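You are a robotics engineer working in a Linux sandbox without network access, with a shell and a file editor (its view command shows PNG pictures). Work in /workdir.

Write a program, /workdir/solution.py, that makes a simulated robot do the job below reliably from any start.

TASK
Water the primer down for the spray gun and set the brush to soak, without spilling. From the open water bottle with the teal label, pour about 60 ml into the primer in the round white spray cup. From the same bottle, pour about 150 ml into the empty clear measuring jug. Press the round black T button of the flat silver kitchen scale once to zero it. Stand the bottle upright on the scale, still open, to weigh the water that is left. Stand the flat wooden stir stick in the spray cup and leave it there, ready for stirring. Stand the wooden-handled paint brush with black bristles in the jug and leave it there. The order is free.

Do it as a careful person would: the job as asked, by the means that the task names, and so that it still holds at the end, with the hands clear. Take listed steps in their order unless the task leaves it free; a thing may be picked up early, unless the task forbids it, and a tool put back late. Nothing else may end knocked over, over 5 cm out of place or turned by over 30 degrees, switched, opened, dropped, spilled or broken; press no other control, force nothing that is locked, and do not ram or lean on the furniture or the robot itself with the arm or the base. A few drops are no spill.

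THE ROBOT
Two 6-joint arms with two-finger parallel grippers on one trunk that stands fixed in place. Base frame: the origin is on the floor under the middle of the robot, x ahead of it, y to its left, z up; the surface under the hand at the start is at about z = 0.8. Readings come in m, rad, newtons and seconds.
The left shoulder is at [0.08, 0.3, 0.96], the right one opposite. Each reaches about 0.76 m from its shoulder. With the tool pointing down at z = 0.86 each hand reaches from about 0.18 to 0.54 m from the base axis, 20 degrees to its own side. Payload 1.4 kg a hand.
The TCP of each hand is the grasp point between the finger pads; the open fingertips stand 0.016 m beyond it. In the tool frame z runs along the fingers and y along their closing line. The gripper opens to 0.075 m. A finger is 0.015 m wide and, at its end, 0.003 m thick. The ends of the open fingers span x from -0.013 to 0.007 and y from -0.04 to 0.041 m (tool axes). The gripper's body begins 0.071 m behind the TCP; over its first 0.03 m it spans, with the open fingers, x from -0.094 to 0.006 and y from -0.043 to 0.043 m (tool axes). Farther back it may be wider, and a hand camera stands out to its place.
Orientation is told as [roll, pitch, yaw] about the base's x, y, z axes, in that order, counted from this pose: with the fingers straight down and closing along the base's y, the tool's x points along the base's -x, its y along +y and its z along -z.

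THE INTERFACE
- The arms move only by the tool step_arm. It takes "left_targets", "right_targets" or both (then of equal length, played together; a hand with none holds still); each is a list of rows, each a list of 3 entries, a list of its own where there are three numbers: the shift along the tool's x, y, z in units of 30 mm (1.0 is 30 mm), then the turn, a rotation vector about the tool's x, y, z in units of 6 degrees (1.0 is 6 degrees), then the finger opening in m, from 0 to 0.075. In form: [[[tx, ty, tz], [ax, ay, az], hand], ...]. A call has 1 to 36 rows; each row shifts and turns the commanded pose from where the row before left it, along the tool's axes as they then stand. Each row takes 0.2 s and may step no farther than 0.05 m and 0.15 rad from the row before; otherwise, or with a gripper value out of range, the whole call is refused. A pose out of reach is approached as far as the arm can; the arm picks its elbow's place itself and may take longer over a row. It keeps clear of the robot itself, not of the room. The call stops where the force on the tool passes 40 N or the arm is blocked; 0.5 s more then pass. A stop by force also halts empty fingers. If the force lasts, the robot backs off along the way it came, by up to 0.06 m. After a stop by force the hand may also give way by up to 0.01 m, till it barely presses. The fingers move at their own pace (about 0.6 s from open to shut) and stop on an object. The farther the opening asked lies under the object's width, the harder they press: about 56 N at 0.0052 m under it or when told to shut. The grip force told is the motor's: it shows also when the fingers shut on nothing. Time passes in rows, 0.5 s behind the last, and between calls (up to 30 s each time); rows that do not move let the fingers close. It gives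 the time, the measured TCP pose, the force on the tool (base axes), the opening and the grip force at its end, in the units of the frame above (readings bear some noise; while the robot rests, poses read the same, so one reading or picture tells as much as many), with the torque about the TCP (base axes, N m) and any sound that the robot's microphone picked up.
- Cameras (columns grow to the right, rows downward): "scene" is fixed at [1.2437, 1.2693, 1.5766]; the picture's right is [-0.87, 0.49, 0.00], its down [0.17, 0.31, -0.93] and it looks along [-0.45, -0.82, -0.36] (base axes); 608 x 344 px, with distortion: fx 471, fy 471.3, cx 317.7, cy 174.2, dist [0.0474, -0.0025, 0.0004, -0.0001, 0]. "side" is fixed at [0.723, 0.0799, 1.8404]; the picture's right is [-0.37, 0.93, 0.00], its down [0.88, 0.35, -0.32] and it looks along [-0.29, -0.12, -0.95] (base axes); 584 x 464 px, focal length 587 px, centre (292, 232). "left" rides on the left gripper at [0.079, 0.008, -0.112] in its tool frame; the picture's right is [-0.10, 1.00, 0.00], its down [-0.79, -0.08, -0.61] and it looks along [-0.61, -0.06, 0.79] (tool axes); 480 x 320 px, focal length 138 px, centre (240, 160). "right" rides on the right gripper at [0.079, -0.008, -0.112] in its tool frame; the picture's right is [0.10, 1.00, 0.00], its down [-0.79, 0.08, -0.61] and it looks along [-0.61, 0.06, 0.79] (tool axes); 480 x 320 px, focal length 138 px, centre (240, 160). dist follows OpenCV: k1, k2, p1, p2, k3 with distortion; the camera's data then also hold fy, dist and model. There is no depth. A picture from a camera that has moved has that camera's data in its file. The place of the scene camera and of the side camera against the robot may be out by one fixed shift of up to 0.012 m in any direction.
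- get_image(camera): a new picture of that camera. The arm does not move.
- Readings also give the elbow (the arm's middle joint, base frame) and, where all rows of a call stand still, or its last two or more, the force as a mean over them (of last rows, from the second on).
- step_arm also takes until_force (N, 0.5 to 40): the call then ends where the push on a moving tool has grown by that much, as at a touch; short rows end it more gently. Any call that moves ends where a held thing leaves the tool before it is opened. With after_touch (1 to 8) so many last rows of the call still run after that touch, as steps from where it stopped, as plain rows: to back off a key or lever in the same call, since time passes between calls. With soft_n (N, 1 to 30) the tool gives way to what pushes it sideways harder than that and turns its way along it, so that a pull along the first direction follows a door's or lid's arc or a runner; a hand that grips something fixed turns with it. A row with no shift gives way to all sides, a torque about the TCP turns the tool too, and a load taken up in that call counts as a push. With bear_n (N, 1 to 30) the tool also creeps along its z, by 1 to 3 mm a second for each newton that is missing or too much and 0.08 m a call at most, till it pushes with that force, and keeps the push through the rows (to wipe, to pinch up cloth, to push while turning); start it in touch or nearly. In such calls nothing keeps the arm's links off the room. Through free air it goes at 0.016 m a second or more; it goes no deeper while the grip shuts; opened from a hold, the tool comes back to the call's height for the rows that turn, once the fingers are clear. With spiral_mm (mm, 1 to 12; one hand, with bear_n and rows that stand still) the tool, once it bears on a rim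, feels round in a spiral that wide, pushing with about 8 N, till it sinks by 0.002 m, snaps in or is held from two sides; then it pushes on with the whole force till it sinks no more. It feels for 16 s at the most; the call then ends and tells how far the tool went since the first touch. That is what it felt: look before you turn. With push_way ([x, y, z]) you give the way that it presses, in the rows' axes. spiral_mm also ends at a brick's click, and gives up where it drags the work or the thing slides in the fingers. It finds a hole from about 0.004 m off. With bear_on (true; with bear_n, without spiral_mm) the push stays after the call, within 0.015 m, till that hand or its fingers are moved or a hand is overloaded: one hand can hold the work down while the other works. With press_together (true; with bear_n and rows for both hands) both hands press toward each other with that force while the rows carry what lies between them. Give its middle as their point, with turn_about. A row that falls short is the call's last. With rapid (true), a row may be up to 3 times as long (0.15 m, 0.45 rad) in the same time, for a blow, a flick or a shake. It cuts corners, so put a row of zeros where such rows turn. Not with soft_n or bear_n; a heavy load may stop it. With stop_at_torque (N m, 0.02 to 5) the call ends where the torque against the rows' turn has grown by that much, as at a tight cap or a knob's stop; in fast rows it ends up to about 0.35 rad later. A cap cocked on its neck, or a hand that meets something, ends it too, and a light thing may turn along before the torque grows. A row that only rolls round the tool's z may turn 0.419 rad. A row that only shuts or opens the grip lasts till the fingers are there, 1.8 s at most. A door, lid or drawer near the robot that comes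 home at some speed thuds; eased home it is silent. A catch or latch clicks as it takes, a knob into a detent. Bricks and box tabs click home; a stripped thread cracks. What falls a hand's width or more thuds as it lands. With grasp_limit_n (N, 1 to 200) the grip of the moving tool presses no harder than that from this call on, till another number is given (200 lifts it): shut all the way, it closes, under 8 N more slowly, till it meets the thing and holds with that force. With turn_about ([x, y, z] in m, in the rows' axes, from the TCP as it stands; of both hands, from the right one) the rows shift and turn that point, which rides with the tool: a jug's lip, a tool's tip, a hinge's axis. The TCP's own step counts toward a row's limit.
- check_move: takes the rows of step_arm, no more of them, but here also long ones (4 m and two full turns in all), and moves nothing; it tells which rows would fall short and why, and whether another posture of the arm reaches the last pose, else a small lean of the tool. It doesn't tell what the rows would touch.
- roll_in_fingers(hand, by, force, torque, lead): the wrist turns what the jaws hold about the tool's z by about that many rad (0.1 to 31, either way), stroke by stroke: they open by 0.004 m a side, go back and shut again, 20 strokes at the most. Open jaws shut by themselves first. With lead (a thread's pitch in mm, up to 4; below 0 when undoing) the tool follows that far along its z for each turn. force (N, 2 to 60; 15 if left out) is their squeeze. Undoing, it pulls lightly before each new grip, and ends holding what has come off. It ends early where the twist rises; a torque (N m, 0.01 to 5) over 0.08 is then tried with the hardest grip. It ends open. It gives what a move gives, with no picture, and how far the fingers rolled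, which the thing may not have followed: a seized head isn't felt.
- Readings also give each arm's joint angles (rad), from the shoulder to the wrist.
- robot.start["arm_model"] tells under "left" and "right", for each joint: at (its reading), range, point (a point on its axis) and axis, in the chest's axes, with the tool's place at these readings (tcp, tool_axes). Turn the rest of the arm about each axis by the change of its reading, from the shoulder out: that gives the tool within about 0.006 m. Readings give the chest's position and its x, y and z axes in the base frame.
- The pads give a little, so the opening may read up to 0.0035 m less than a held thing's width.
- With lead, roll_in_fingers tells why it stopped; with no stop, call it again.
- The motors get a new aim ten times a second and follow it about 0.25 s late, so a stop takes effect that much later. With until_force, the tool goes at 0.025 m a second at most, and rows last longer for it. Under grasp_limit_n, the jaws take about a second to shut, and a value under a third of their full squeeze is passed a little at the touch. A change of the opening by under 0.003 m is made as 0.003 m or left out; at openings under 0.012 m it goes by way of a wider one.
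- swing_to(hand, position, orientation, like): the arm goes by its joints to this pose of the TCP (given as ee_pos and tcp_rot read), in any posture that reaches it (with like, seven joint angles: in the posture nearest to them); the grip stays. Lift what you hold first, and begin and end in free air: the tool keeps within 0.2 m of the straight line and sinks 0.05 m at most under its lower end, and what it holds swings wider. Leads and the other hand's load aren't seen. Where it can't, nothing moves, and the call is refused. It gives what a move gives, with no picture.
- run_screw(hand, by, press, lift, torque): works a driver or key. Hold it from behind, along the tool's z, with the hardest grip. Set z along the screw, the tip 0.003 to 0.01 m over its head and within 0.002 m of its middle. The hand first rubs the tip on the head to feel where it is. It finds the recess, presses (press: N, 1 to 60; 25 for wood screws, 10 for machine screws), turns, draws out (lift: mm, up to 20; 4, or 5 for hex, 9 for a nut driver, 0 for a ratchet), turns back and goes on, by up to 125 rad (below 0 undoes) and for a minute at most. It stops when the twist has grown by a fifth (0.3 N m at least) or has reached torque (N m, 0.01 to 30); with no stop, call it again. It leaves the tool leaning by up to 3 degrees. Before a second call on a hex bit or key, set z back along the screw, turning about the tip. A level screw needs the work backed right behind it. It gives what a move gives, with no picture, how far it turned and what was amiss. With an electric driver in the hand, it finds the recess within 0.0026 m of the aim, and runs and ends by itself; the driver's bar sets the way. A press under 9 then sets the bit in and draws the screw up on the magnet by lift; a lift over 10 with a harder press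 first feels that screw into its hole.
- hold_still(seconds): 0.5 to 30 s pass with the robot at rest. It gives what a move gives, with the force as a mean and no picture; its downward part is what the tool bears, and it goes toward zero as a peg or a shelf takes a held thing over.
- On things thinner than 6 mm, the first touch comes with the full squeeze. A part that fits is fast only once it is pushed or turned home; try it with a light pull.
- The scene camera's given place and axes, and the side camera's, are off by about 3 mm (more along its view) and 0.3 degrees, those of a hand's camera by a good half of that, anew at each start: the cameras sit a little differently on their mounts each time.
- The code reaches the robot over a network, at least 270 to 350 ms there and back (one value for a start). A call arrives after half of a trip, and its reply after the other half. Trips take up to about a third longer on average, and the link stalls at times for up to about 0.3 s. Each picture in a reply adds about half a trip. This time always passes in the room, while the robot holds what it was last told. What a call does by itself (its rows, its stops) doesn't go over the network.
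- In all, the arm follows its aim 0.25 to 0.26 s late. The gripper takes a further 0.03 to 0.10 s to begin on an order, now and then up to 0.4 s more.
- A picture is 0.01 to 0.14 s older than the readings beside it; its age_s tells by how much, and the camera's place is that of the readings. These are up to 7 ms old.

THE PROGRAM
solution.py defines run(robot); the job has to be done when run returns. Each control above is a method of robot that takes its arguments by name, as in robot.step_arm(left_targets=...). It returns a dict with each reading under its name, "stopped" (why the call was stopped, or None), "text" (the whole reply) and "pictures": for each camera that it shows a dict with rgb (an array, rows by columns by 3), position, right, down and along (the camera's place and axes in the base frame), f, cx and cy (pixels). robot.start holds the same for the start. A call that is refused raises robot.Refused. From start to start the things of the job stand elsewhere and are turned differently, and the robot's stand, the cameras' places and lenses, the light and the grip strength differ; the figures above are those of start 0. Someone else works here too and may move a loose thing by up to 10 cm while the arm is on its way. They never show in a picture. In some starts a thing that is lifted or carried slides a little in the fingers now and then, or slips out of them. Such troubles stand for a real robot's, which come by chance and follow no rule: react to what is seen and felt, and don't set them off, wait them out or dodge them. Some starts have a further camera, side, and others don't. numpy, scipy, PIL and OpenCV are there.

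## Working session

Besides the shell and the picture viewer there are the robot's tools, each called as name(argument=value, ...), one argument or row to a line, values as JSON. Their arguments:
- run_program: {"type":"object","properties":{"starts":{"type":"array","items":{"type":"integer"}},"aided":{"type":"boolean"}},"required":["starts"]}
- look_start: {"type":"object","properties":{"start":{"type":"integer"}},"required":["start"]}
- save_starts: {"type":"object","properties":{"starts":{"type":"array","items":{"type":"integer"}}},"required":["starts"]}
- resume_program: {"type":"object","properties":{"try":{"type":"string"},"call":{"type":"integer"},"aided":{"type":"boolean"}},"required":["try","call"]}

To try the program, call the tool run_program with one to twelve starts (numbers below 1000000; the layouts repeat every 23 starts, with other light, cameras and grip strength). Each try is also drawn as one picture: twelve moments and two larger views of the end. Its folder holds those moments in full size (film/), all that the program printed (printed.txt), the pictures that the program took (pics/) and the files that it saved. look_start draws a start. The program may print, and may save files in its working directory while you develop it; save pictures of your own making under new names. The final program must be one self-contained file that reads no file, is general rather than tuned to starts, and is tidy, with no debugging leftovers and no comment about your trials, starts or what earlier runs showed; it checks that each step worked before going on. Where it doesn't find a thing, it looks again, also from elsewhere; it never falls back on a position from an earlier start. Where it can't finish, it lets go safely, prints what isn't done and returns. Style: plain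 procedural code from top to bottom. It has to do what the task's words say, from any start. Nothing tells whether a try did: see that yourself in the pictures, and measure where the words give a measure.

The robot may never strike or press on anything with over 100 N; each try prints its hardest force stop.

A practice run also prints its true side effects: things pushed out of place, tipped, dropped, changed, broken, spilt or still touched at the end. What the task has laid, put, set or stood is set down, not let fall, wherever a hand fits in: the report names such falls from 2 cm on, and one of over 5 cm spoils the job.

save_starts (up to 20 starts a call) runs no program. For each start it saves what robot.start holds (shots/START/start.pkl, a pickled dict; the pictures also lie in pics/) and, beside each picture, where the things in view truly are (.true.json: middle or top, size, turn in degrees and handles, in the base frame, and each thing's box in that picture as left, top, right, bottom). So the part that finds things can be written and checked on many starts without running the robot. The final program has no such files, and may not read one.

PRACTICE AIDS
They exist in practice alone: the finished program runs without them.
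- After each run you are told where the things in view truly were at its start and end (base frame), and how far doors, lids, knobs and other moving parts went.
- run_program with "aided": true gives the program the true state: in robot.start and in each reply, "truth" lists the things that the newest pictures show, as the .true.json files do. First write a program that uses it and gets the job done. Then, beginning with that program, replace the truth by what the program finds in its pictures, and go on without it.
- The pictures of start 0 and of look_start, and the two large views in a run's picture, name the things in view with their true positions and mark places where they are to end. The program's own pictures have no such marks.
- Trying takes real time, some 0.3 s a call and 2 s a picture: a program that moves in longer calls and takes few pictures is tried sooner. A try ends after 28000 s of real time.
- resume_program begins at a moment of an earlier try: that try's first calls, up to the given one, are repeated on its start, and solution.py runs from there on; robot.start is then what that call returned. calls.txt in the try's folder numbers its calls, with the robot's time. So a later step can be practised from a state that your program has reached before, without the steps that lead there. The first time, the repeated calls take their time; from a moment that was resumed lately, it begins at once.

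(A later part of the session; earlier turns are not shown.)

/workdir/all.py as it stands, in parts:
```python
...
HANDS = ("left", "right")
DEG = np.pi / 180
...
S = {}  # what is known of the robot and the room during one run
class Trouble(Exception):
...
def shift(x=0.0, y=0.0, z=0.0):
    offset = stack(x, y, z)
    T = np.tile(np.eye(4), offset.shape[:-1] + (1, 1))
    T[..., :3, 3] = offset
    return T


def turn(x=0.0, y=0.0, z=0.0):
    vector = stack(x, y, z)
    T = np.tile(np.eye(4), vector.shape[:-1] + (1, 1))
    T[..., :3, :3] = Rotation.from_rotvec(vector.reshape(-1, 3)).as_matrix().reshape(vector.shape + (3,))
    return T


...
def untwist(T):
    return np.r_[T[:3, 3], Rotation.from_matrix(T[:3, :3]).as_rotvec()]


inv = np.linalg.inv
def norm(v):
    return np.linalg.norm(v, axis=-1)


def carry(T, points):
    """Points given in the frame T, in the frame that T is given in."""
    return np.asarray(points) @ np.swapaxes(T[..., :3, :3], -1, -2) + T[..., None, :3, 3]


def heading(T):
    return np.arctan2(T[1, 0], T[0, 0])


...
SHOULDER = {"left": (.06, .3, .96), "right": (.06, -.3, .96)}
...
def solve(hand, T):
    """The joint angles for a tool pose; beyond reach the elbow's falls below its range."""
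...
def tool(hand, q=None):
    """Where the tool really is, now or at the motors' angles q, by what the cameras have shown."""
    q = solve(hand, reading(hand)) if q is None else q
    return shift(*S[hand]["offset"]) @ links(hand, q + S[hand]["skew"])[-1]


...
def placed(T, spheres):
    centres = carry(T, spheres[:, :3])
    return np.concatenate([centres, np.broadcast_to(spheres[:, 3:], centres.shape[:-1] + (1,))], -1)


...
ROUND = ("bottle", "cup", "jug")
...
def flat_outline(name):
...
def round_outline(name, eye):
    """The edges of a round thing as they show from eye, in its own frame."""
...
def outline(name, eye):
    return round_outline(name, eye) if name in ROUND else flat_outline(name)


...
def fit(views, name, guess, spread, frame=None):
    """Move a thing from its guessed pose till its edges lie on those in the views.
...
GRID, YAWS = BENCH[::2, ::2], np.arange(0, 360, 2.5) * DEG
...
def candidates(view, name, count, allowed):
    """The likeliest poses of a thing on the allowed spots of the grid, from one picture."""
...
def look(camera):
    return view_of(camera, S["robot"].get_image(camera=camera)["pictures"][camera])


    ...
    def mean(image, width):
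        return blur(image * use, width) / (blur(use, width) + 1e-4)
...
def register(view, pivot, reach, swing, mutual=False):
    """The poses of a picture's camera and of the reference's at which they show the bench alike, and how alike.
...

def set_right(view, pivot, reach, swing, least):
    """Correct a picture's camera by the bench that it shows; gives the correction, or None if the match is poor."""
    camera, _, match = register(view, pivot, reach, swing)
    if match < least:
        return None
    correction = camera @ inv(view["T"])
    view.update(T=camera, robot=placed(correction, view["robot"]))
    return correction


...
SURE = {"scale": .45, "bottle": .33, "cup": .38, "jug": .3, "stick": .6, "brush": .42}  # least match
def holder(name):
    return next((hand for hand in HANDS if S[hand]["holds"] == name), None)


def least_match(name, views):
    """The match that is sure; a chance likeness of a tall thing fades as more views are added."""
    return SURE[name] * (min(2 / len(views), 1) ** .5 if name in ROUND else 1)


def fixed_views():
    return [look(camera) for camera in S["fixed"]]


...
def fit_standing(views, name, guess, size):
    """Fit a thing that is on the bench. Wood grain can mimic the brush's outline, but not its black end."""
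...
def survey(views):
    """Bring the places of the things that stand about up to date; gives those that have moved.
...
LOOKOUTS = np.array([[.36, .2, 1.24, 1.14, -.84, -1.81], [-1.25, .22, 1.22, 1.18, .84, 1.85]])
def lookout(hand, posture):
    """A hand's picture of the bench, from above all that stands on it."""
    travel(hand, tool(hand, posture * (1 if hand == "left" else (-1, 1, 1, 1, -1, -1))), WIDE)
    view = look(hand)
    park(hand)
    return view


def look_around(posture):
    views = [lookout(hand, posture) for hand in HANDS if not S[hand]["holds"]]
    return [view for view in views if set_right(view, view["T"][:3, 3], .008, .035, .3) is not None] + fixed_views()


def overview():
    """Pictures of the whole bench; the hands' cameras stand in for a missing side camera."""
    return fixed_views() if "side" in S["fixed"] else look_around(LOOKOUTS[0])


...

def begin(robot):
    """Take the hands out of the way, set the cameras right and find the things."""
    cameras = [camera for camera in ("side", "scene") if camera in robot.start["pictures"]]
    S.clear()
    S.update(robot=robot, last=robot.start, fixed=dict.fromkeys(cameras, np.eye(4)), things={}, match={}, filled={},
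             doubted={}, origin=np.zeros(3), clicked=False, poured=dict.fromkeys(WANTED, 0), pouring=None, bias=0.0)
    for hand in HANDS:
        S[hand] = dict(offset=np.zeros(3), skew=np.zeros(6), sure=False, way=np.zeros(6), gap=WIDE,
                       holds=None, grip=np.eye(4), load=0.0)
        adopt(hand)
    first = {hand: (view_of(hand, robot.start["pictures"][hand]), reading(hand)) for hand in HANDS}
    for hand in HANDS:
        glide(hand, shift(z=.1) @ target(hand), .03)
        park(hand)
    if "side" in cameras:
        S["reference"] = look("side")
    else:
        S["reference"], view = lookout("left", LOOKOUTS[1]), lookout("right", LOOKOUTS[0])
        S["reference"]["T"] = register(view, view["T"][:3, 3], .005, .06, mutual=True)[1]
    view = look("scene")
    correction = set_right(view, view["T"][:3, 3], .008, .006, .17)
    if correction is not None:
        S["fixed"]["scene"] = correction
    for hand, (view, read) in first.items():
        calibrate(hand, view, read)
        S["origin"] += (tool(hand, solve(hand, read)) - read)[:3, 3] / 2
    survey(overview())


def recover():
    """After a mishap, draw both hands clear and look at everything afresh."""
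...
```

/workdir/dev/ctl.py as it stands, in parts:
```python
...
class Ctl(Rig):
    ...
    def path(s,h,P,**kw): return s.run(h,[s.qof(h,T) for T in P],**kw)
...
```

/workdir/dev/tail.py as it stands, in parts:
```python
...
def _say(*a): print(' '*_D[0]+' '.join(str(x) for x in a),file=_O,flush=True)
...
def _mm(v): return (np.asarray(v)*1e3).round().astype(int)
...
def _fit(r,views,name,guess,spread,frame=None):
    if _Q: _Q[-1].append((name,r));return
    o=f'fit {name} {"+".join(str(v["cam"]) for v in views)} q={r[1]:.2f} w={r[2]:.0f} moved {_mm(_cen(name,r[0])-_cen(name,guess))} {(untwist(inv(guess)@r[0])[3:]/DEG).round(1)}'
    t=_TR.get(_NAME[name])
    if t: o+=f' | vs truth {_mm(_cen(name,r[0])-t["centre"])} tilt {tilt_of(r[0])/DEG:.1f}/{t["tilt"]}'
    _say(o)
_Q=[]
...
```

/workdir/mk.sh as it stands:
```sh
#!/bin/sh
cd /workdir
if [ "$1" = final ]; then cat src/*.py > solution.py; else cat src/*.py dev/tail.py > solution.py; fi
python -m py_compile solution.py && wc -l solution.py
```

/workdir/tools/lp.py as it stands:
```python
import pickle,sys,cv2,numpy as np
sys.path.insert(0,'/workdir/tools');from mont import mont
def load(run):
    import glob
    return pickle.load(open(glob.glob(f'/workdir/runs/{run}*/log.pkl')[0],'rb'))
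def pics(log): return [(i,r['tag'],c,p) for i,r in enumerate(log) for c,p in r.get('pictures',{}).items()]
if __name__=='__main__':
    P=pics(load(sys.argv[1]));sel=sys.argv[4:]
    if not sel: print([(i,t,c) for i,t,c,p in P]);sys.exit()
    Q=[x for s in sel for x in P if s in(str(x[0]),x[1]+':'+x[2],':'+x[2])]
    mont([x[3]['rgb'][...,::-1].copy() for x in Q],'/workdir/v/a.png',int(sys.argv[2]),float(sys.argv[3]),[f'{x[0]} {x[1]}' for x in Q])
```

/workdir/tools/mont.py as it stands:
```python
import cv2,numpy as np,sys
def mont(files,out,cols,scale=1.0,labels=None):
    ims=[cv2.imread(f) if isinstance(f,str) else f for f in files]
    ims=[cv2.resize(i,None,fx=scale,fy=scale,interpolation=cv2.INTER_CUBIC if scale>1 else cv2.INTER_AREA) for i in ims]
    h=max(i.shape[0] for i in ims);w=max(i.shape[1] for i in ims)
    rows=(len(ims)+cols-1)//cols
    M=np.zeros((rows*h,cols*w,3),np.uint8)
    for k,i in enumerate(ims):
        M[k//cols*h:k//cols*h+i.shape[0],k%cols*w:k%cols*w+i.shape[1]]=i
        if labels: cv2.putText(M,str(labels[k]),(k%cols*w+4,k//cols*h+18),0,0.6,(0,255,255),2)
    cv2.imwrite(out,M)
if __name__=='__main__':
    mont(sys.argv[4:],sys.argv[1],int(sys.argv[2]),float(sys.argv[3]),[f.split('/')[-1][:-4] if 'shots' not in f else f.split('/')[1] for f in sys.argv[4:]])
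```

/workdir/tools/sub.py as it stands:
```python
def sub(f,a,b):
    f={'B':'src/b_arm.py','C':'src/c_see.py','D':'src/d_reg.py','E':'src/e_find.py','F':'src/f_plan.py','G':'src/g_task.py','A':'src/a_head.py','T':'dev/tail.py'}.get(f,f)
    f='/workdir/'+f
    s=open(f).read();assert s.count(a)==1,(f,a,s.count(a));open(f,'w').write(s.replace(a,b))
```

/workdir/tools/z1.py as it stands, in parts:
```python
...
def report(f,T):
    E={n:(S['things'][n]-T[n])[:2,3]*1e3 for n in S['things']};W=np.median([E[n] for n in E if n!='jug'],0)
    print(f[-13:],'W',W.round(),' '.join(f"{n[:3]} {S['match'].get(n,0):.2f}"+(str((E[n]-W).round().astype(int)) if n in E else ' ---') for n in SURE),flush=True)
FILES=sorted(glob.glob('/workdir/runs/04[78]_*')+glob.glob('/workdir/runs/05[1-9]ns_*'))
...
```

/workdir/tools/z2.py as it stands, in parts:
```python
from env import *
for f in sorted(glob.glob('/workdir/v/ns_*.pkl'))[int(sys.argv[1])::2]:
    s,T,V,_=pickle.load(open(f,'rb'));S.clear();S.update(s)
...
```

```bash
cd /workdir && cp -r src /tmp/src_v6 && python - <<'E'
import sys
sys.path.insert(0,'tools')
from sub import sub
sub('C',"""def outline(name, eye):
    return round_outline(name, eye) if name in ROUND else flat_outline(name)
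""",'''def outline(name, eye):
    """The edges of a thing in its own frame, or those of all that stands about in the base frame."""
    if name != "all":
        return round_outline(name, eye) if name in ROUND else flat_outline(name)
    parts = [(T, outline(thing, carry(inv(T), [eye])[0])) for thing, T in S["things"].items() if not holder(thing)]
    return np.vstack([np.c_[carry(T, probes[:, :3]), probes[:, 3:9] @ np.kron(np.eye(2), T[:3, :3].T), probes[:, 9:]]
                      for T, probes in parts])
''')
E
cat > tools/z3.py <<'E'
from env import *
def settle(v,sp):
    mid=shift(*np.mean([T[:3,3] for T in S['things'].values()],0))
    X,q,w=fit([v],'all',np.eye(4),sp,mid);c=inv(X);v.update(T=c@v['T'],robot=placed(c,v['robot']));return q
def report(f,T):
    E={n:(S['things'][n]-T[n])[:2,3]*1e3 for n in S['things']};W=np.median([E[n] for n in E if n!='jug'],0)
    print(f,'W',W.round(),' '.join(f"{n[:3]} {S['match'].get(n,0):.2f}"+(str((E[n]-W).round().astype(int)) if n in E else ' ---') for n in SURE),flush=True)
for f in sorted(glob.glob('/workdir/v/ns_*.pkl'))[int(sys.argv[1])::2]:
    s,T,V,_=pickle.load(open(f,'rb'));S.clear();S.update(s);report(f[-17:-4],T)
    V=[V[0]]+V[-3:]
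    for k in range(2):
        q=[settle(v,(.01,.01,.008,.02,.02,.01)) for v in V]
        S['match']=dict.fromkeys(SURE,1.0);survey(V);report('   '+str(np.round(q,2)),T)
E
(python tools/z3.py 0 > v/o1.txt &  python tools/z3.py 1 > v/o2.txt; wait); cat v/o1.txt v/o2.txt
```

```text
047_start4618 W [-5.  9.] sca 0.74[0 3] bot 0.57[ 2 10] cup 0.63[2 0] jug 0.30[5 0] sti 0.72[-1 -1] bru 0.47[0 0]
   [0.62 0.54 0.66 0.54] W [-4.  9.] sca 0.78[-3  2] bot 0.62[1 8] cup 0.68[1 0] jug 0.34[3 1] sti 0.80[-2  0] bru 0.55[ 0 -2]
   [0.67 0.57 0.68 0.54] W [-4.  9.] sca 0.79[-3  2] bot 0.63[0 7] cup 0.69[1 0] jug 0.35[3 2] sti 0.81[-2  0] bru 0.56[ 0 -2]
047_start4632 W [7. 1.] sca 0.54[6 6] bot 0.53[-1  0] cup 0.46[ 0 -3] jug 0.31[-2 -1] sti 0.84[ 1 -2] bru 0.45[-7  0]
   [0.5  0.52 0.56 0.63] W [8. 0.] sca 0.68[3 4] bot 0.67[-1 -1] cup 0.49[ 0 -1] jug 0.32[-2  1] sti 0.89[1 0] bru 0.52[-5  0]
   [0.57 0.56 0.61 0.64] W [8. 1.] sca 0.76[3 2] bot 0.68[-1 -2] cup 0.50[ 0 -2] jug 0.33[-2  2] sti 0.89[0 1] bru 0.54[-4  0]
048_start4645 W [-1.  8.] sca 0.81[0 3] bot 0.57[ 1 -1] cup 0.42[ 0 -3] jug 0.26[-2 -3] sti 0.86[-1  0] bru 0.51[-3  9]
   [0.57 0.55 0.6  0.66] W [-1.  8.] sca 0.87[0 1] bot 0.61[ 1 -1] cup 0.47[ 0 -1] jug 0.31[-3 -1] sti 0.90[-1  0] bru 0.51[-3  9]
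   [0.58 0.56 0.6  0.66] W [-1.  8.] sca 0.89[0 1] bot 0.61[1 0] cup 0.48[ 0 -1] jug 0.31[-3 -1] sti 0.90[-1  0] bru 0.51[-3  9]
048_start4803 W [4. 4.] sca 0.59[0 6] bot 0.64[0 0] cup 0.47[ 0 -2] jug 0.27[0 2] sti 0.89[0 0] bru 0.00 ---
   [0.64 0.59 0.64 0.65] W [4. 4.] sca 0.84[0 4] bot 0.68[0 0] cup 0.52[ 0 -1] jug 0.29[-1  3] sti 0.94[0 0] bru 0.45[0 0]
   [0.65 0.6  0.65 0.6 ] W [4. 4.] sca 0.87[0 2] bot 0.68[0 0] cup 0.52[ 0 -1] jug 0.29[-1  3] sti 0.94[0 0] bru 0.46[0 0]
048_start4811 W [15.  2.] sca 0.65[3 1] bot 0.63[ 0 -1] cup 0.46[ 0 -4] jug 0.25[-1 -4] sti 0.82[-2  1] bru 0.00 ---
   [0.59 0.64 0.67 0.59] W [14.  2.] sca 0.88[3 1] bot 0.68[ 1 -2] cup 0.51[ 0 -1] jug 0.26[-1  0] sti 0.90[-2  1] bru 0.46[-5  0]
   [0.62 0.63 0.69 0.55] W [14.  2.] sca 0.88[3 1] bot 0.68[ 1 -1] cup 0.52[ 0 -1] jug 0.27[-1  0] sti 0.90[-2  1] bru 0.47[-5  0]
047_start4626 W [12. -2.] sca 0.59[1 1] bot 0.59[-3  0] cup 0.49[-1  0] jug 0.32[-3  2] sti 0.84[ 2 -1] bru 0.46[0 2]
   [0.6  0.61 0.66 0.57] W [13. -2.] sca 0.82[1 0] bot 0.61[-4  0] cup 0.56[-1  0] jug 0.32[-3  2] sti 0.88[1 0] bru 0.53[0 3]
   [0.61 0.62 0.67 0.57] W [13. -2.] sca 0.82[1 0] bot 0.61[-4  0] cup 0.56[-1  0] jug 0.32[-3  2] sti 0.88[1 0] bru 0.53[0 3]
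047_start4645 W [ 4. 14.] sca 0.74[0 2] bot 0.43[-2  2] cup 0.34[ 0 -8] jug 0.00 --- sti 0.85[ 1 -2] bru 0.00 ---
   [0.59 0.59 0.64 0.75] W [ 3. 15.] sca 0.87[0 0] bot 0.59[-1  0] cup 0.48[ 0 -3] jug 0.28[-1  1] sti 0.90[ 2 -2] bru 0.50[2 8]
   [0.58 0.56 0.61 0.66] W [ 4. 14.] sca 0.88[-1  0] bot 0.61[-1  1] cup 0.50[0 0] jug 0.31[-1  2] sti 0.90[ 1 -1] bru 0.51[1 9]
048_start4800 W [-8. 13.] sca 0.51[-10   0] bot 0.36[ 0 16] cup 0.38[0 4] jug 0.00 --- sti 0.61[-3 -6] bru 0.52[ 8 -5]
   [0.75 0.7  0.77 0.65] W [-8. 14.] sca 0.87[-9  0] bot 0.72[ 0 15] cup 0.61[0 3] jug 0.33[10  3] sti 0.87[-2 -5] bru 0.56[ 9 -7]
   [0.65 0.65 0.69 0.63] W [-8. 14.] sca 0.87[-9  0] bot 0.72[ 0 15] cup 0.59[0 3] jug 0.35[10  3] sti 0.87[-2 -5] bru 0.55[ 9 -7]
048_start4806 W [-1.  9.] sca 0.67[1 0] bot 0.37[-3  0] cup 0.00 --- jug 0.00 --- sti 0.61[ 8 -4] bru 0.43[-1  5]
   [0.66 0.59 0.63 0.66] W [3. 8.] sca 0.86[-3 -1] bot 0.51[-5  2] cup 0.45[0 0] jug 0.29[0 5] sti 0.90[ 3 -2] bru 0.48[ 7 13]
   [0.6  0.57 0.6  0.54] W [3. 8.] sca 0.87[-3 -1] bot 0.56[-4  3] cup 0.44[0 0] jug 0.30[0 5] sti 0.90[ 3 -2] bru 0.48[ 7 12]
048_start4815 W [ 2. 14.] sca 0.54[-4  0] bot 0.63[3 2] cup 0.38[  87 -524] jug 0.00 --- sti 0.67[-2 -3] bru 0.45[0 5]
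   [0.51 0.78 0.72 0.71] W [ 2. 14.] sca 0.81[-3  0] bot 0.65[3 2] cup 0.24[  87 -524] jug 0.27[ 1 -1] sti 0.92[-2 -3] bru 0.53[0 4]
   [0.43 0.7  0.65 0.64] W [ 1. 14.] sca 0.81[-3  0] bot 0.64[4 2] cup 0.24[  88 -524] jug 0.29[ 1 -1] sti 0.93[-1 -3] bru 0.54[0 3]
```

```bash
cd /workdir && python - <<'E'
import sys
sys.path.insert(0,'tools')
from sub import sub
sub('D','''def set_right(view, pivot, reach, swing, least):
    """Correct a picture's camera by the bench that it shows; gives the correction, or None if the match is poor."""
    camera, _, match = register(view, pivot, reach, swing)
    if match < least:
        return None
    correction = camera @ inv(view["T"])
    view.update(T=camera, robot=placed(correction, view["robot"]))
    return correction
''','''def correct(view, correction):
    view.update(T=correction @ view["T"], robot=placed(correction, view["robot"]))
    return correction


def set_right(view, pivot, reach, swing, least):
    """Correct a picture's camera by the bench that it shows; gives the correction, or None if the match is poor."""
    camera, _, match = register(view, pivot, reach, swing)
    return correct(view, camera @ inv(view["T"])) if match > least else None


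def midst():
    return shift(*np.mean([T[:3, 3] for T in S["things"].values()], 0))


def settle(view, spread=(.01, .01, .008, .02, .02, .01)):
    """Correct a picture's camera by the known things that it shows; gives the correction."""
    if len(S["things"]) < 3:
        return np.eye(4)
    world, match, _ = fit([view], "all", np.eye(4), spread, midst())
    return correct(view, inv(world) if match > .35 else np.eye(4))
''')
sub('G','''    return [view for view in views if set_right(view, view["T"][:3, 3], .008, .035, .3) is not None] + fixed_views()
''','''    views = [view for view in views if set_right(view, view["T"][:3, 3], .008, .035, .25) is not None]
    for view in views:
        settle(view)
    return views + fixed_views()
''')
sub('G','''def begin(robot):''','''def stand_in_for_side():
    """Make a hand's picture from above the reference: the other hand's tells its tilt, the scene camera its turn."""
    S["reference"], other = views = lookout("left", LOOKOUTS[1]), lookout("right", LOOKOUTS[0])
    other["T"], S["reference"]["T"], _ = register(other, other["T"][:3, 3], .005, .06, mutual=True)
    survey(views)
    correction = settle(look("scene"), (.018, .018, .006, .006, .006, .05))
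    if S["things"]:
        spin = correct(S["reference"], midst() @ turn(z=-heading(correction)) @ inv(midst()))
        S["fixed"]["scene"], S["things"] = spin @ correction, {name: spin @ T for name, T in S["things"].items()}


def begin(robot):''')
sub('G','''        S["reference"] = look("side")
    else:
        S["reference"], view = lookout("left", LOOKOUTS[1]), lookout("right", LOOKOUTS[0])
        S["reference"]["T"] = register(view, view["T"][:3, 3], .005, .06, mutual=True)[1]
    view = look("scene")
    correction = set_right(view, view["T"][:3, 3], .008, .006, .17)
    if correction is not None:
        S["fixed"]["scene"] = correction
''','''        S["reference"], view = look("side"), look("scene")
        correction = set_right(view, view["T"][:3, 3], .008, .006, .17)
        S["fixed"]["scene"] = np.eye(4) if correction is None else correction
    else:
        stand_in_for_side()
''')
sub('G','''        S["origin"] += (tool(hand, solve(hand, read)) - read)[:3, 3] / 2
    survey(overview())
''','''        S["origin"] += (tool(hand, solve(hand, read)) - read)[:3, 3] / 2
    views = overview()
    S["things"].clear()
    survey(views)
''')
s=open('tools/z1.py').read()
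s=s.replace("report(f,T)\n    pickle","""report(f,T)
    o='      phantoms'
    for n in SURE:
        al=(np.min([norm(GRID-SHOULDER[h]) for h in HANDS],0)<(.84 if n in ROUND else .68))&(norm(GRID-T[n][:3,3])>.06)
        o+=f' {n[:3]} %.2f'%max(q*(w>30) for v in V[-3:] for g in candidates(v,n,3,al) for p,q,w in [fit_standing(V[-3:],n,g,.005)])
    print(o,'origin',(S['origin']*1e3).round(),flush=True)
    pickle""")
open('tools/z1.py','w').write(s)
E
(python tools/z1.py 0 > v/o1.txt &  python tools/z1.py 1 > v/o2.txt; wait); cat v/o1.txt v/o2.txt
```

```text
Still running in the background as job /tmp/bash_jobs.1000/c340899915a8 (pid 13942).
```

```bash
cd /workdir && cat /tmp/bash_jobs.1000/c340899915a8/stdout /tmp/bash_jobs.1000/c340899915a8/stderr
```

```text
047_start4618 W [-3.  9.] sca 0.67[-3  6] bot 0.63[ 5 11] cup 0.62[0 0] jug 0.32[5 1] sti 0.75[-3 -1] bru 0.52[ 3 -6]
      phantoms sca 0.58 bot 0.16 cup 0.25 jug 0.17 sti 0.48 bru 0.21 origin [-2.  4. -0.]
047_start4632 W [ 8. -6.] sca 0.78[1 0] bot 0.69[0 1] cup 0.52[0 1] jug 0.34[0 3] sti 0.89[-2 -1] bru 0.54[-3 -1]
      phantoms sca 0.25 bot 0.19 cup 0.20 jug 0.16 sti 0.63 bru 0.33 origin [ 8. -4. -1.]
048_start4645 W [-3.  7.] sca 0.91[0 0] bot 0.62[4 0] cup 0.48[ 1 -2] jug 0.28[ 0 -1] sti 0.90[ 0 -4] bru 0.51[-2  7]
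      phantoms sca 0.32 bot 0.20 cup 0.25 jug 0.20 sti 0.56 bru 0.39 origin [-4.  3.  0.]
048_start4803 W [4. 0.] sca 0.89[0 0] bot 0.66[1 1] cup 0.51[ 1 -1] jug 0.26[0 4] sti 0.94[-1  0] bru 0.44[-1  1]
      phantoms sca 0.24 bot 0.17 cup 0.16 jug 0.17 sti 0.63 bru 0.36 origin [4. 4. 1.]
048_start4811 W [14.  0.] sca 0.85[0 0] bot 0.68[5 1] cup 0.46[ 3 -3] jug 0.00 --- sti 0.90[ 0 -2] bru 0.45[-1  4]
      phantoms sca 0.25 bot 0.16 cup 0.24 jug 0.13 sti 0.56 bru 0.42 origin [12.  2.  3.]
047_start4626 W [13. -6.] sca 0.83[ 1 -1] bot 0.63[-1  0] cup 0.55[0 0] jug 0.31[-2  1] sti 0.89[0 0] bru 0.51[-1  2]
      phantoms sca 0.29 bot 0.17 cup 0.28 jug 0.15 sti 0.63 bru 0.40 origin [ 8. -1.  2.]
047_start4645 W [3. 8.] sca 0.84[0 0] bot 0.61[7 3] cup 0.42[ 3 -2] jug 0.25[3 0] sti 0.90[ 0 -3] bru 0.51[0 6]
      phantoms sca 0.32 bot 0.21 cup 0.26 jug 0.20 sti 0.57 bru 0.39 origin [0. 5. 1.]
048_start4800 W [-11.  14.] sca 0.81[0 0] bot 0.74[3 1] cup 0.60[ 1 -2] jug 0.39[ 0 -1] sti 0.87[-1  0] bru 0.55[-1 -2]
      phantoms sca 0.34 bot 0.19 cup 0.23 jug 0.16 sti 0.66 bru 0.34 origin [-7. 11. -1.]
048_start4806 W [10.  8.] sca 0.92[-1  1] bot 0.47[1 0] cup 0.36[ 2 -4] jug 0.25[-1 -1] sti 0.90[-1 -2] bru 0.48[0 8]
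      phantoms sca 0.22 bot 0.19 cup 0.33 jug 0.16 sti 0.56 bru 0.43 origin [7. 7. 1.]
048_start4815 W [2. 6.] sca 0.79[-1  6] bot 0.67[6 6] cup 0.48[ 2 -1] jug 0.32[2 3] sti 0.93[-1  0] bru 0.51[ 0 -5]
      phantoms sca 0.28 bot 0.29 cup 0.39 jug 0.15 sti 0.60 bru 0.19 origin [ 1. 10.  0.]
```

```bash
cd /workdir && python - <<'E'
import sys
sys.path.insert(0,'tools')
from sub import sub
sub('E',"min(2 / len(views), 1) ** .5 if","min(2 / len(views), 1) ** .75 if")
s=open('dev/tail.py').read()
s=s.replace("_R=[0]\n","_R=[0]\n_wrap('settle',lambda r,v,*a:_say('settle',v.get('cam'),_mm(r[:3,3]),(untwist(r)[3:]/DEG).round(1)))\n")
s=s.replace("""    if _Q: _Q[-1].append((name,r));return
""","""    if name=='all': _say(f'fit all q={r[1]:.2f}');return
    if _Q: _Q[-1].append((name,r));return
""")
open('dev/tail.py','w').write(s)
E
touch dev/noside; ./mk.sh
```

```text
1723 solution.py
```

run_program(
  starts=[4800,4806,4811,4815,5220,5227,5232,5240],
  aided=true,
)

```text
start 4800: the program ran to its end; ended at 926 s after 286 calls; force stops 0; side effects: none; picture: runs/050_start4800/film.png
truly, at the start (base frame, m): kitchen scale tare button middle [0.404, 0.225, 0.819], slid to -0.0 (shut 0.0, open 0.002); water bottle middle [0.788, 0.203, 0.9], turned -49.0 degrees; spray cup middle [0.562, 0.072, 0.86], turned 12.0 degrees; measuring jug middle [0.562, -0.193, 0.873], turned 90.0 degrees; kitchen scale pan top [0.508, 0.28, 0.818], turned -90.0 degrees; stir stick middle [0.37, 0.08, 0.802], turned -90.0 degrees; paint brush middle [0.369, -0.215, 0.808], turned -180.0 degrees; water bottle cap middle [0.36, 0.32, 0.805], turned -90.0 degrees; kitchen scale middle [0.49, 0.28, 0.809], turned -90.0 degrees
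truly, at the end (base frame, m): kitchen scale tare button middle [0.404, 0.225, 0.819], slid to -0.0 (shut 0.0, open 0.002); water bottle middle [0.508, 0.283, 0.918], turned -11.0 degrees; spray cup middle [0.562, 0.072, 0.86], turned 12.0 degrees; measuring jug middle [0.563, -0.193, 0.873], turned 90.0 degrees; kitchen scale pan top [0.508, 0.28, 0.818], turned -90.0 degrees; stir stick middle [0.607, 0.068, 0.938], turned 175.0 degrees; paint brush middle [0.582, -0.198, 0.901], turned -157.0 degrees; water bottle cap middle [0.36, 0.32, 0.805], turned -90.0 degrees; kitchen scale middle [0.49, 0.28, 0.809], turned -90.0 degrees
truly, parts that move: kitchen scale tare button slides from 0 (shut) to 2 (open) mm: -0 at the start, -0 to 2 on the way, -0 at the end
Mishap: the scale is not seen where it was
By the scale, the jug got 152 ml and the cup 63 ml.

start 4806: the program ran to its end; ended at 1948 s after 381 calls; force stops 0; side effects: none; picture: runs/050_start4806/film.png
truly, at the start (base frame, m): kitchen scale tare button middle [0.504, 0.125, 0.819], slid to -0.0 (shut 0.0, open 0.002); water bottle middle [0.765, 0.062, 0.9], turned 140.0 degrees; spray cup middle [0.6, -0.022, 0.859], turned -87.0 degrees; measuring jug middle [0.624, -0.197, 0.872], turned -15.0 degrees; kitchen scale pan top [0.608, 0.18, 0.818], turned -90.0 degrees; stir stick middle [0.469, -0.099, 0.802], turned 77.0 degrees; paint brush middle [0.469, -0.315, 0.808], turned -180.0 degrees; water bottle cap middle [0.46, 0.22, 0.805], turned -90.0 degrees; kitchen scale middle [0.59, 0.18, 0.809], turned -90.0 degrees
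truly, at the end (base frame, m): kitchen scale tare button middle [0.504, 0.125, 0.819], slid to -0.0 (shut 0.0, open 0.002); water bottle middle [0.766, 0.066, 0.9], turned 150.0 degrees; spray cup middle [0.6, -0.022, 0.859], turned -87.0 degrees; measuring jug middle [0.624, -0.197, 0.872], turned -15.0 degrees; kitchen scale pan top [0.608, 0.18, 0.818], turned -90.0 degrees; stir stick middle [0.469, -0.099, 0.802], turned 77.0 degrees; paint brush middle [0.469, -0.315, 0.808], turned -180.0 degrees; water bottle cap middle [0.46, 0.22, 0.805], turned -90.0 degrees
truly, parts that move: kitchen scale tare button slides from 0 (shut) to 2 (open) mm: -0 at the start, -0 to 2 on the way, -0 at the end
Mishap: the jug is nowhere to be seen
Mishap: the jug is nowhere to be seen
Mishap: the jug is nowhere to be seen
Mishap: the arm was stopped: stopped in row 8 (left hand): the held thing left the tool; the commanded pose is now the measured one
Mishap: the jug is nowhere to be seen
Mishap: the jug is nowhere to be seen
Mishap: the jug is nowhere to be seen
Mishap: the jug is nowhere to be seen
Mishap: the jug is nowhere to be seen
Mishap: the jug is nowhere to be seen
Mishap: the jug is nowhere to be seen
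Not done: pouring and weighing the water
Not done: standing the stick in the cup
Not done: standing the brush in the jug
Not done: leaving the bottle on the scale
By the scale, the jug got 0 ml and the cup 0 ml.

start 4811: the program ran to its end; ended at 1114 s after 343 calls; force stops 0; side effects: none; picture: runs/050_start4811/film.png
truly, at the start (base frame, m): kitchen scale tare button middle [0.404, 0.175, 0.819], slid to -0.0 (shut 0.0, open 0.002); water bottle middle [0.701, 0.051, 0.9], turned -78.0 degrees; spray cup middle [0.539, 0.014, 0.86], turned -108.0 degrees; measuring jug middle [0.532, -0.161, 0.873], turned -179.0 degrees; kitchen scale pan top [0.508, 0.23, 0.818], turned -90.0 degrees; stir stick middle [0.396, -0.037, 0.802], turned 98.0 degrees; paint brush middle [0.369, -0.265, 0.808], turned -180.0 degrees; water bottle cap middle [0.36, 0.27, 0.805], turned -90.0 degrees; kitchen scale middle [0.49, 0.23, 0.809], turned -90.0 degrees
truly, at the end (base frame, m): kitchen scale tare button middle [0.404, 0.175, 0.819], slid to -0.0 (shut 0.0, open 0.002); water bottle middle [0.498, 0.226, 0.918], turned -56.0 degrees; spray cup middle [0.539, 0.014, 0.86], turned -108.0 degrees; measuring jug middle [0.534, -0.163, 0.873], turned 178.0 degrees; kitchen scale pan top [0.508, 0.23, 0.818], turned -90.0 degrees; stir stick middle [0.574, -0.014, 0.937], turned 142.0 degrees; paint brush middle [0.558, -0.146, 0.9], turned -119.0 degrees; water bottle cap middle [0.36, 0.27, 0.805], turned -90.0 degrees; kitchen scale middle [0.49, 0.23, 0.809], turned -90.0 degrees
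truly, parts that move: kitchen scale tare button slides from 0 (shut) to 2 (open) mm: -0 at the start, -0 to 2 on the way, -0 at the end
Mishap: the cup is not seen where it was
Mishap: the brush is not seen where it was
By the scale, the jug got 146 ml and the cup 57 ml.

start 4815: the program ran to its end; ended at 929 s after 276 calls; force stops 0; side effects: jug was pushed out of place; picture: runs/050_start4815/film.png
truly, at the start (base frame, m): kitchen scale tare button middle [0.354, 0.075, 0.819], slid to -0.0 (shut 0.0, open 0.002); water bottle middle [0.688, 0.101, 0.9], turned 180.0 degrees; spray cup middle [0.466, -0.057, 0.859], turned -90.0 degrees; measuring jug middle [0.483, -0.216, 0.872], turned 5.0 degrees; kitchen scale pan top [0.458, 0.13, 0.818], turned -90.0 degrees; stir stick middle [0.277, -0.093, 0.802], turned -96.0 degrees; paint brush middle [0.319, -0.365, 0.808], turned -180.0 degrees; water bottle cap middle [0.31, 0.17, 0.805], turned -90.0 degrees; kitchen scale middle [0.44, 0.13, 0.809], turned -90.0 degrees
truly, at the end (base frame, m): kitchen scale tare button middle [0.354, 0.075, 0.819], slid to -0.0 (shut 0.0, open 0.002); water bottle middle [0.461, 0.139, 0.918], turned -116.0 degrees; spray cup middle [0.466, -0.057, 0.859], turned -90.0 degrees; measuring jug middle [0.478, -0.241, 0.872], turned 47.0 degrees; kitchen scale pan top [0.458, 0.13, 0.818], turned -90.0 degrees; stir stick middle [0.513, -0.06, 0.938], turned 175.0 degrees; paint brush middle [0.48, -0.222, 0.907], turned -124.0 degrees; water bottle cap middle [0.31, 0.17, 0.805], turned -90.0 degrees; kitchen scale middle [0.44, 0.13, 0.809], turned -90.0 degrees
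truly, parts that move: kitchen scale tare button slides from 0 (shut) to 2 (open) mm: -0 at the start, -0 to 2 on the way, -0 at the end
Mishap: the cup is not seen where it was
Mishap: the jug is not seen where it was
By the scale, the jug got 148 ml and the cup 61 ml.

start 5220: the program ran to its end; ended at 977 s after 232 calls; force stops 0; side effects: water bottle tipped; spilled 185 ml, which were soaked up; water bottle was dropped, not set down; picture: runs/050_start5220/film.png
truly, at the start (base frame, m): kitchen scale tare button middle [0.504, 0.125, 0.819], slid to -0.0 (shut 0.0, open 0.002); water bottle middle [0.765, 0.062, 0.9], turned 140.0 degrees; spray cup middle [0.6, -0.022, 0.859], turned -87.0 degrees; measuring jug middle [0.624, -0.197, 0.872], turned -15.0 degrees; kitchen scale pan top [0.608, 0.18, 0.818], turned -90.0 degrees; stir stick middle [0.469, -0.099, 0.802], turned 77.0 degrees; paint brush middle [0.469, -0.315, 0.808], turned -180.0 degrees; water bottle cap middle [0.46, 0.22, 0.805], turned -90.0 degrees; kitchen scale middle [0.59, 0.18, 0.809], turned -90.0 degrees
truly, at the end (base frame, m): kitchen scale tare button middle [0.504, 0.125, 0.819], slid to -0.0 (shut 0.0, open 0.002); water bottle middle [0.915, 0.068, 0.831], turned 91.0 degrees; spray cup middle [0.6, -0.022, 0.859], turned -87.0 degrees; measuring jug middle [0.624, -0.197, 0.872], turned -15.0 degrees; kitchen scale pan top [0.608, 0.18, 0.818], turned -90.0 degrees; stir stick middle [0.469, -0.099, 0.802], turned 77.0 degrees; paint brush middle [0.469, -0.315, 0.808], turned -180.0 degrees; water bottle cap middle [0.46, 0.22, 0.805], turned -90.0 degrees
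truly, parts that move: kitchen scale tare button slides from 0 (shut) to 2 (open) mm: -0 at the start, -0 to 2 on the way, -0 at the end
Mishap: the bottle is not seen where it was
Mishap: the arm was stopped: stopped in row 5 (left hand): the held thing left the tool; the commanded pose is now the measured one
Mishap: the bottle is nowhere to be seen
Mishap: the bottle is nowhere to be seen
Mishap: the bottle is not seen where it was
Mishap: the fingers missed the bottle
Mishap: the fingers missed the bottle
Mishap: the fingers missed the bottle
Not done: pouring and weighing the water
Mishap: the fingers missed the stick
Mishap: it found no way there; nothing moved
Mishap: it found no way there; nothing moved
Mishap: it found no way there; nothing moved
Mishap: it found no way there; nothing moved
Mishap: it found no way there; nothing moved
Mishap: the arm cannot reach there
Mishap: the arm cannot reach there
Not done: standing the stick in the cup
Mishap: no room to take the brush
Mishap: the arm cannot reach there
Mishap: the arm cannot reach there
Mishap: the arm cannot reach there
Mishap: the arm cannot reach there
Mishap: the arm cannot reach there
Mishap: the arm cannot reach there
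Mishap: the arm cannot reach there
Not done: standing the brush in the jug
Mishap: no room to move the arm
Mishap: the arm cannot reach there
Mishap: the arm cannot reach there
Mishap: the arm cannot reach there
Mishap: the arm cannot reach there
Mishap: the arm cannot reach there
Mishap: the arm cannot reach there
Mishap: the arm cannot reach there
Not done: leaving the bottle on the scale
By the scale, the jug got 0 ml and the cup 0 ml.

start 5227: the program ran to its end; ended at 1553 s after 266 calls; force stops 0; side effects: none; picture: runs/050_start5227/film.png
truly, at the start (base frame, m): kitchen scale tare button middle [0.504, 0.225, 0.819], slid to -0.0 (shut 0.0, open 0.002); water bottle middle [0.75, 0.052, 0.9], turned -29.0 degrees; spray cup middle [0.585, 0.085, 0.859], turned 93.0 degrees; measuring jug middle [0.593, -0.089, 0.872], turned -161.0 degrees; kitchen scale pan top [0.608, 0.28, 0.818], turned -90.0 degrees; stir stick middle [0.47, 0.08, 0.802], turned -90.0 degrees; paint brush middle [0.469, -0.215, 0.808], turned -180.0 degrees; water bottle cap middle [0.46, 0.32, 0.805], turned -90.0 degrees; kitchen scale middle [0.59, 0.28, 0.809], turned -90.0 degrees
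truly, at the end (base frame, m): kitchen scale tare button middle [0.504, 0.225, 0.819], slid to -0.0 (shut 0.0, open 0.002); water bottle middle [0.75, 0.052, 0.9], turned -29.0 degrees; spray cup middle [0.585, 0.085, 0.859], turned 93.0 degrees; measuring jug middle [0.593, -0.089, 0.872], turned -161.0 degrees; kitchen scale pan top [0.608, 0.28, 0.818], turned -90.0 degrees; stir stick middle [0.47, 0.08, 0.802], turned -90.0 degrees; paint brush middle [0.469, -0.215, 0.808], turned -180.0 degrees; water bottle cap middle [0.46, 0.32, 0.805], turned -90.0 degrees; kitchen scale middle [0.59, 0.28, 0.809], turned -90.0 degrees
truly, parts that move: kitchen scale tare button slides from 0 (shut) to 2 (open) mm: -0 at the start, -0 to -0 on the way, -0 at the end
Mishap: the jug is nowhere to be seen
Mishap: the jug is nowhere to be seen
Mishap: the jug is nowhere to be seen
Mishap: the jug is nowhere to be seen
Mishap: the jug is nowhere to be seen
Mishap: the jug is nowhere to be seen
Mishap: the jug is nowhere to be seen
Mishap: the jug is nowhere to be seen
Not done: zeroing the scale
Not done: pouring and weighing the water
Not done: standing the stick in the cup
Not done: standing the brush in the jug
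Not done: leaving the bottle on the scale
By the scale, the jug got 0 ml and the cup 0 ml.

start 5232: the program ran to its end; ended at 917 s after 286 calls; force stops 0; side effects: none; picture: runs/050_start5232/film.png
truly, at the start (base frame, m): kitchen scale tare button middle [0.454, 0.225, 0.819], slid to -0.0 (shut 0.0, open 0.002); water bottle middle [0.727, 0.216, 0.9], turned -3.0 degrees; spray cup middle [0.557, 0.075, 0.859], turned 57.0 degrees; measuring jug middle [0.565, -0.114, 0.873], turned 179.0 degrees; kitchen scale pan top [0.558, 0.28, 0.818], turned -90.0 degrees; stir stick middle [0.386, 0.119, 0.802], turned -85.0 degrees; paint brush middle [0.419, -0.215, 0.808], turned -180.0 degrees; water bottle cap middle [0.41, 0.32, 0.805], turned -90.0 degrees; kitchen scale middle [0.54, 0.28, 0.809], turned -90.0 degrees
truly, at the end (base frame, m): kitchen scale tare button middle [0.454, 0.225, 0.819], slid to -0.0 (shut 0.0, open 0.002); water bottle middle [0.561, 0.285, 0.918], turned -23.0 degrees; spray cup middle [0.557, 0.075, 0.859], turned 57.0 degrees; measuring jug middle [0.565, -0.114, 0.873], turned 179.0 degrees; kitchen scale pan top [0.558, 0.28, 0.818], turned -90.0 degrees; stir stick middle [0.602, 0.079, 0.936], turned -176.0 degrees; paint brush middle [0.602, -0.087, 0.909], turned -143.0 degrees; water bottle cap middle [0.41, 0.32, 0.805], turned -90.0 degrees; kitchen scale middle [0.54, 0.28, 0.809], turned -90.0 degrees
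truly, parts that move: kitchen scale tare button slides from 0 (shut) to 2 (open) mm: -0 at the start, -0 to 2 on the way, -0 at the end
Mishap: the cup is not seen where it was
By the scale, the jug got 147 ml and the cup 62 ml.

start 5240: the program ran to its end; ended at 1096 s after 337 calls; force stops 0; side effects: none; picture: runs/050_start5240/film.png
truly, at the start (base frame, m): kitchen scale tare button middle [0.454, 0.175, 0.819], slid to -0.0 (shut 0.0, open 0.002); water bottle middle [0.743, 0.012, 0.9], turned 46.0 degrees; spray cup middle [0.567, 0.011, 0.859], turned 76.0 degrees; measuring jug middle [0.57, -0.175, 0.872], turned -90.0 degrees; kitchen scale pan top [0.558, 0.23, 0.818], turned -90.0 degrees; stir stick middle [0.394, -0.02, 0.802], turned 80.0 degrees; paint brush middle [0.419, -0.265, 0.808], turned -180.0 degrees; water bottle cap middle [0.41, 0.27, 0.805], turned -90.0 degrees; kitchen scale middle [0.54, 0.23, 0.809], turned -90.0 degrees
truly, at the end (base frame, m): kitchen scale tare button middle [0.454, 0.175, 0.819], slid to -0.0 (shut 0.0, open 0.002); water bottle middle [0.563, 0.229, 0.918], turned -111.0 degrees; spray cup middle [0.567, 0.011, 0.859], turned 76.0 degrees; measuring jug middle [0.57, -0.174, 0.872], turned -90.0 degrees; kitchen scale pan top [0.558, 0.23, 0.818], turned -90.0 degrees; stir stick middle [0.61, 0.006, 0.935], turned 174.0 degrees; paint brush middle [0.592, -0.133, 0.907], turned -123.0 degrees; water bottle cap middle [0.41, 0.27, 0.805], turned -90.0 degrees; kitchen scale middle [0.54, 0.23, 0.809], turned -90.0 degrees
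truly, parts that move: kitchen scale tare button slides from 0 (shut) to 2 (open) mm: -0 at the start, -0 to 1.8 on the way, -0 at the end
Mishap: the stick is not seen where it was
By the scale, the jug got 149 ml and the cup 66 ml.
```

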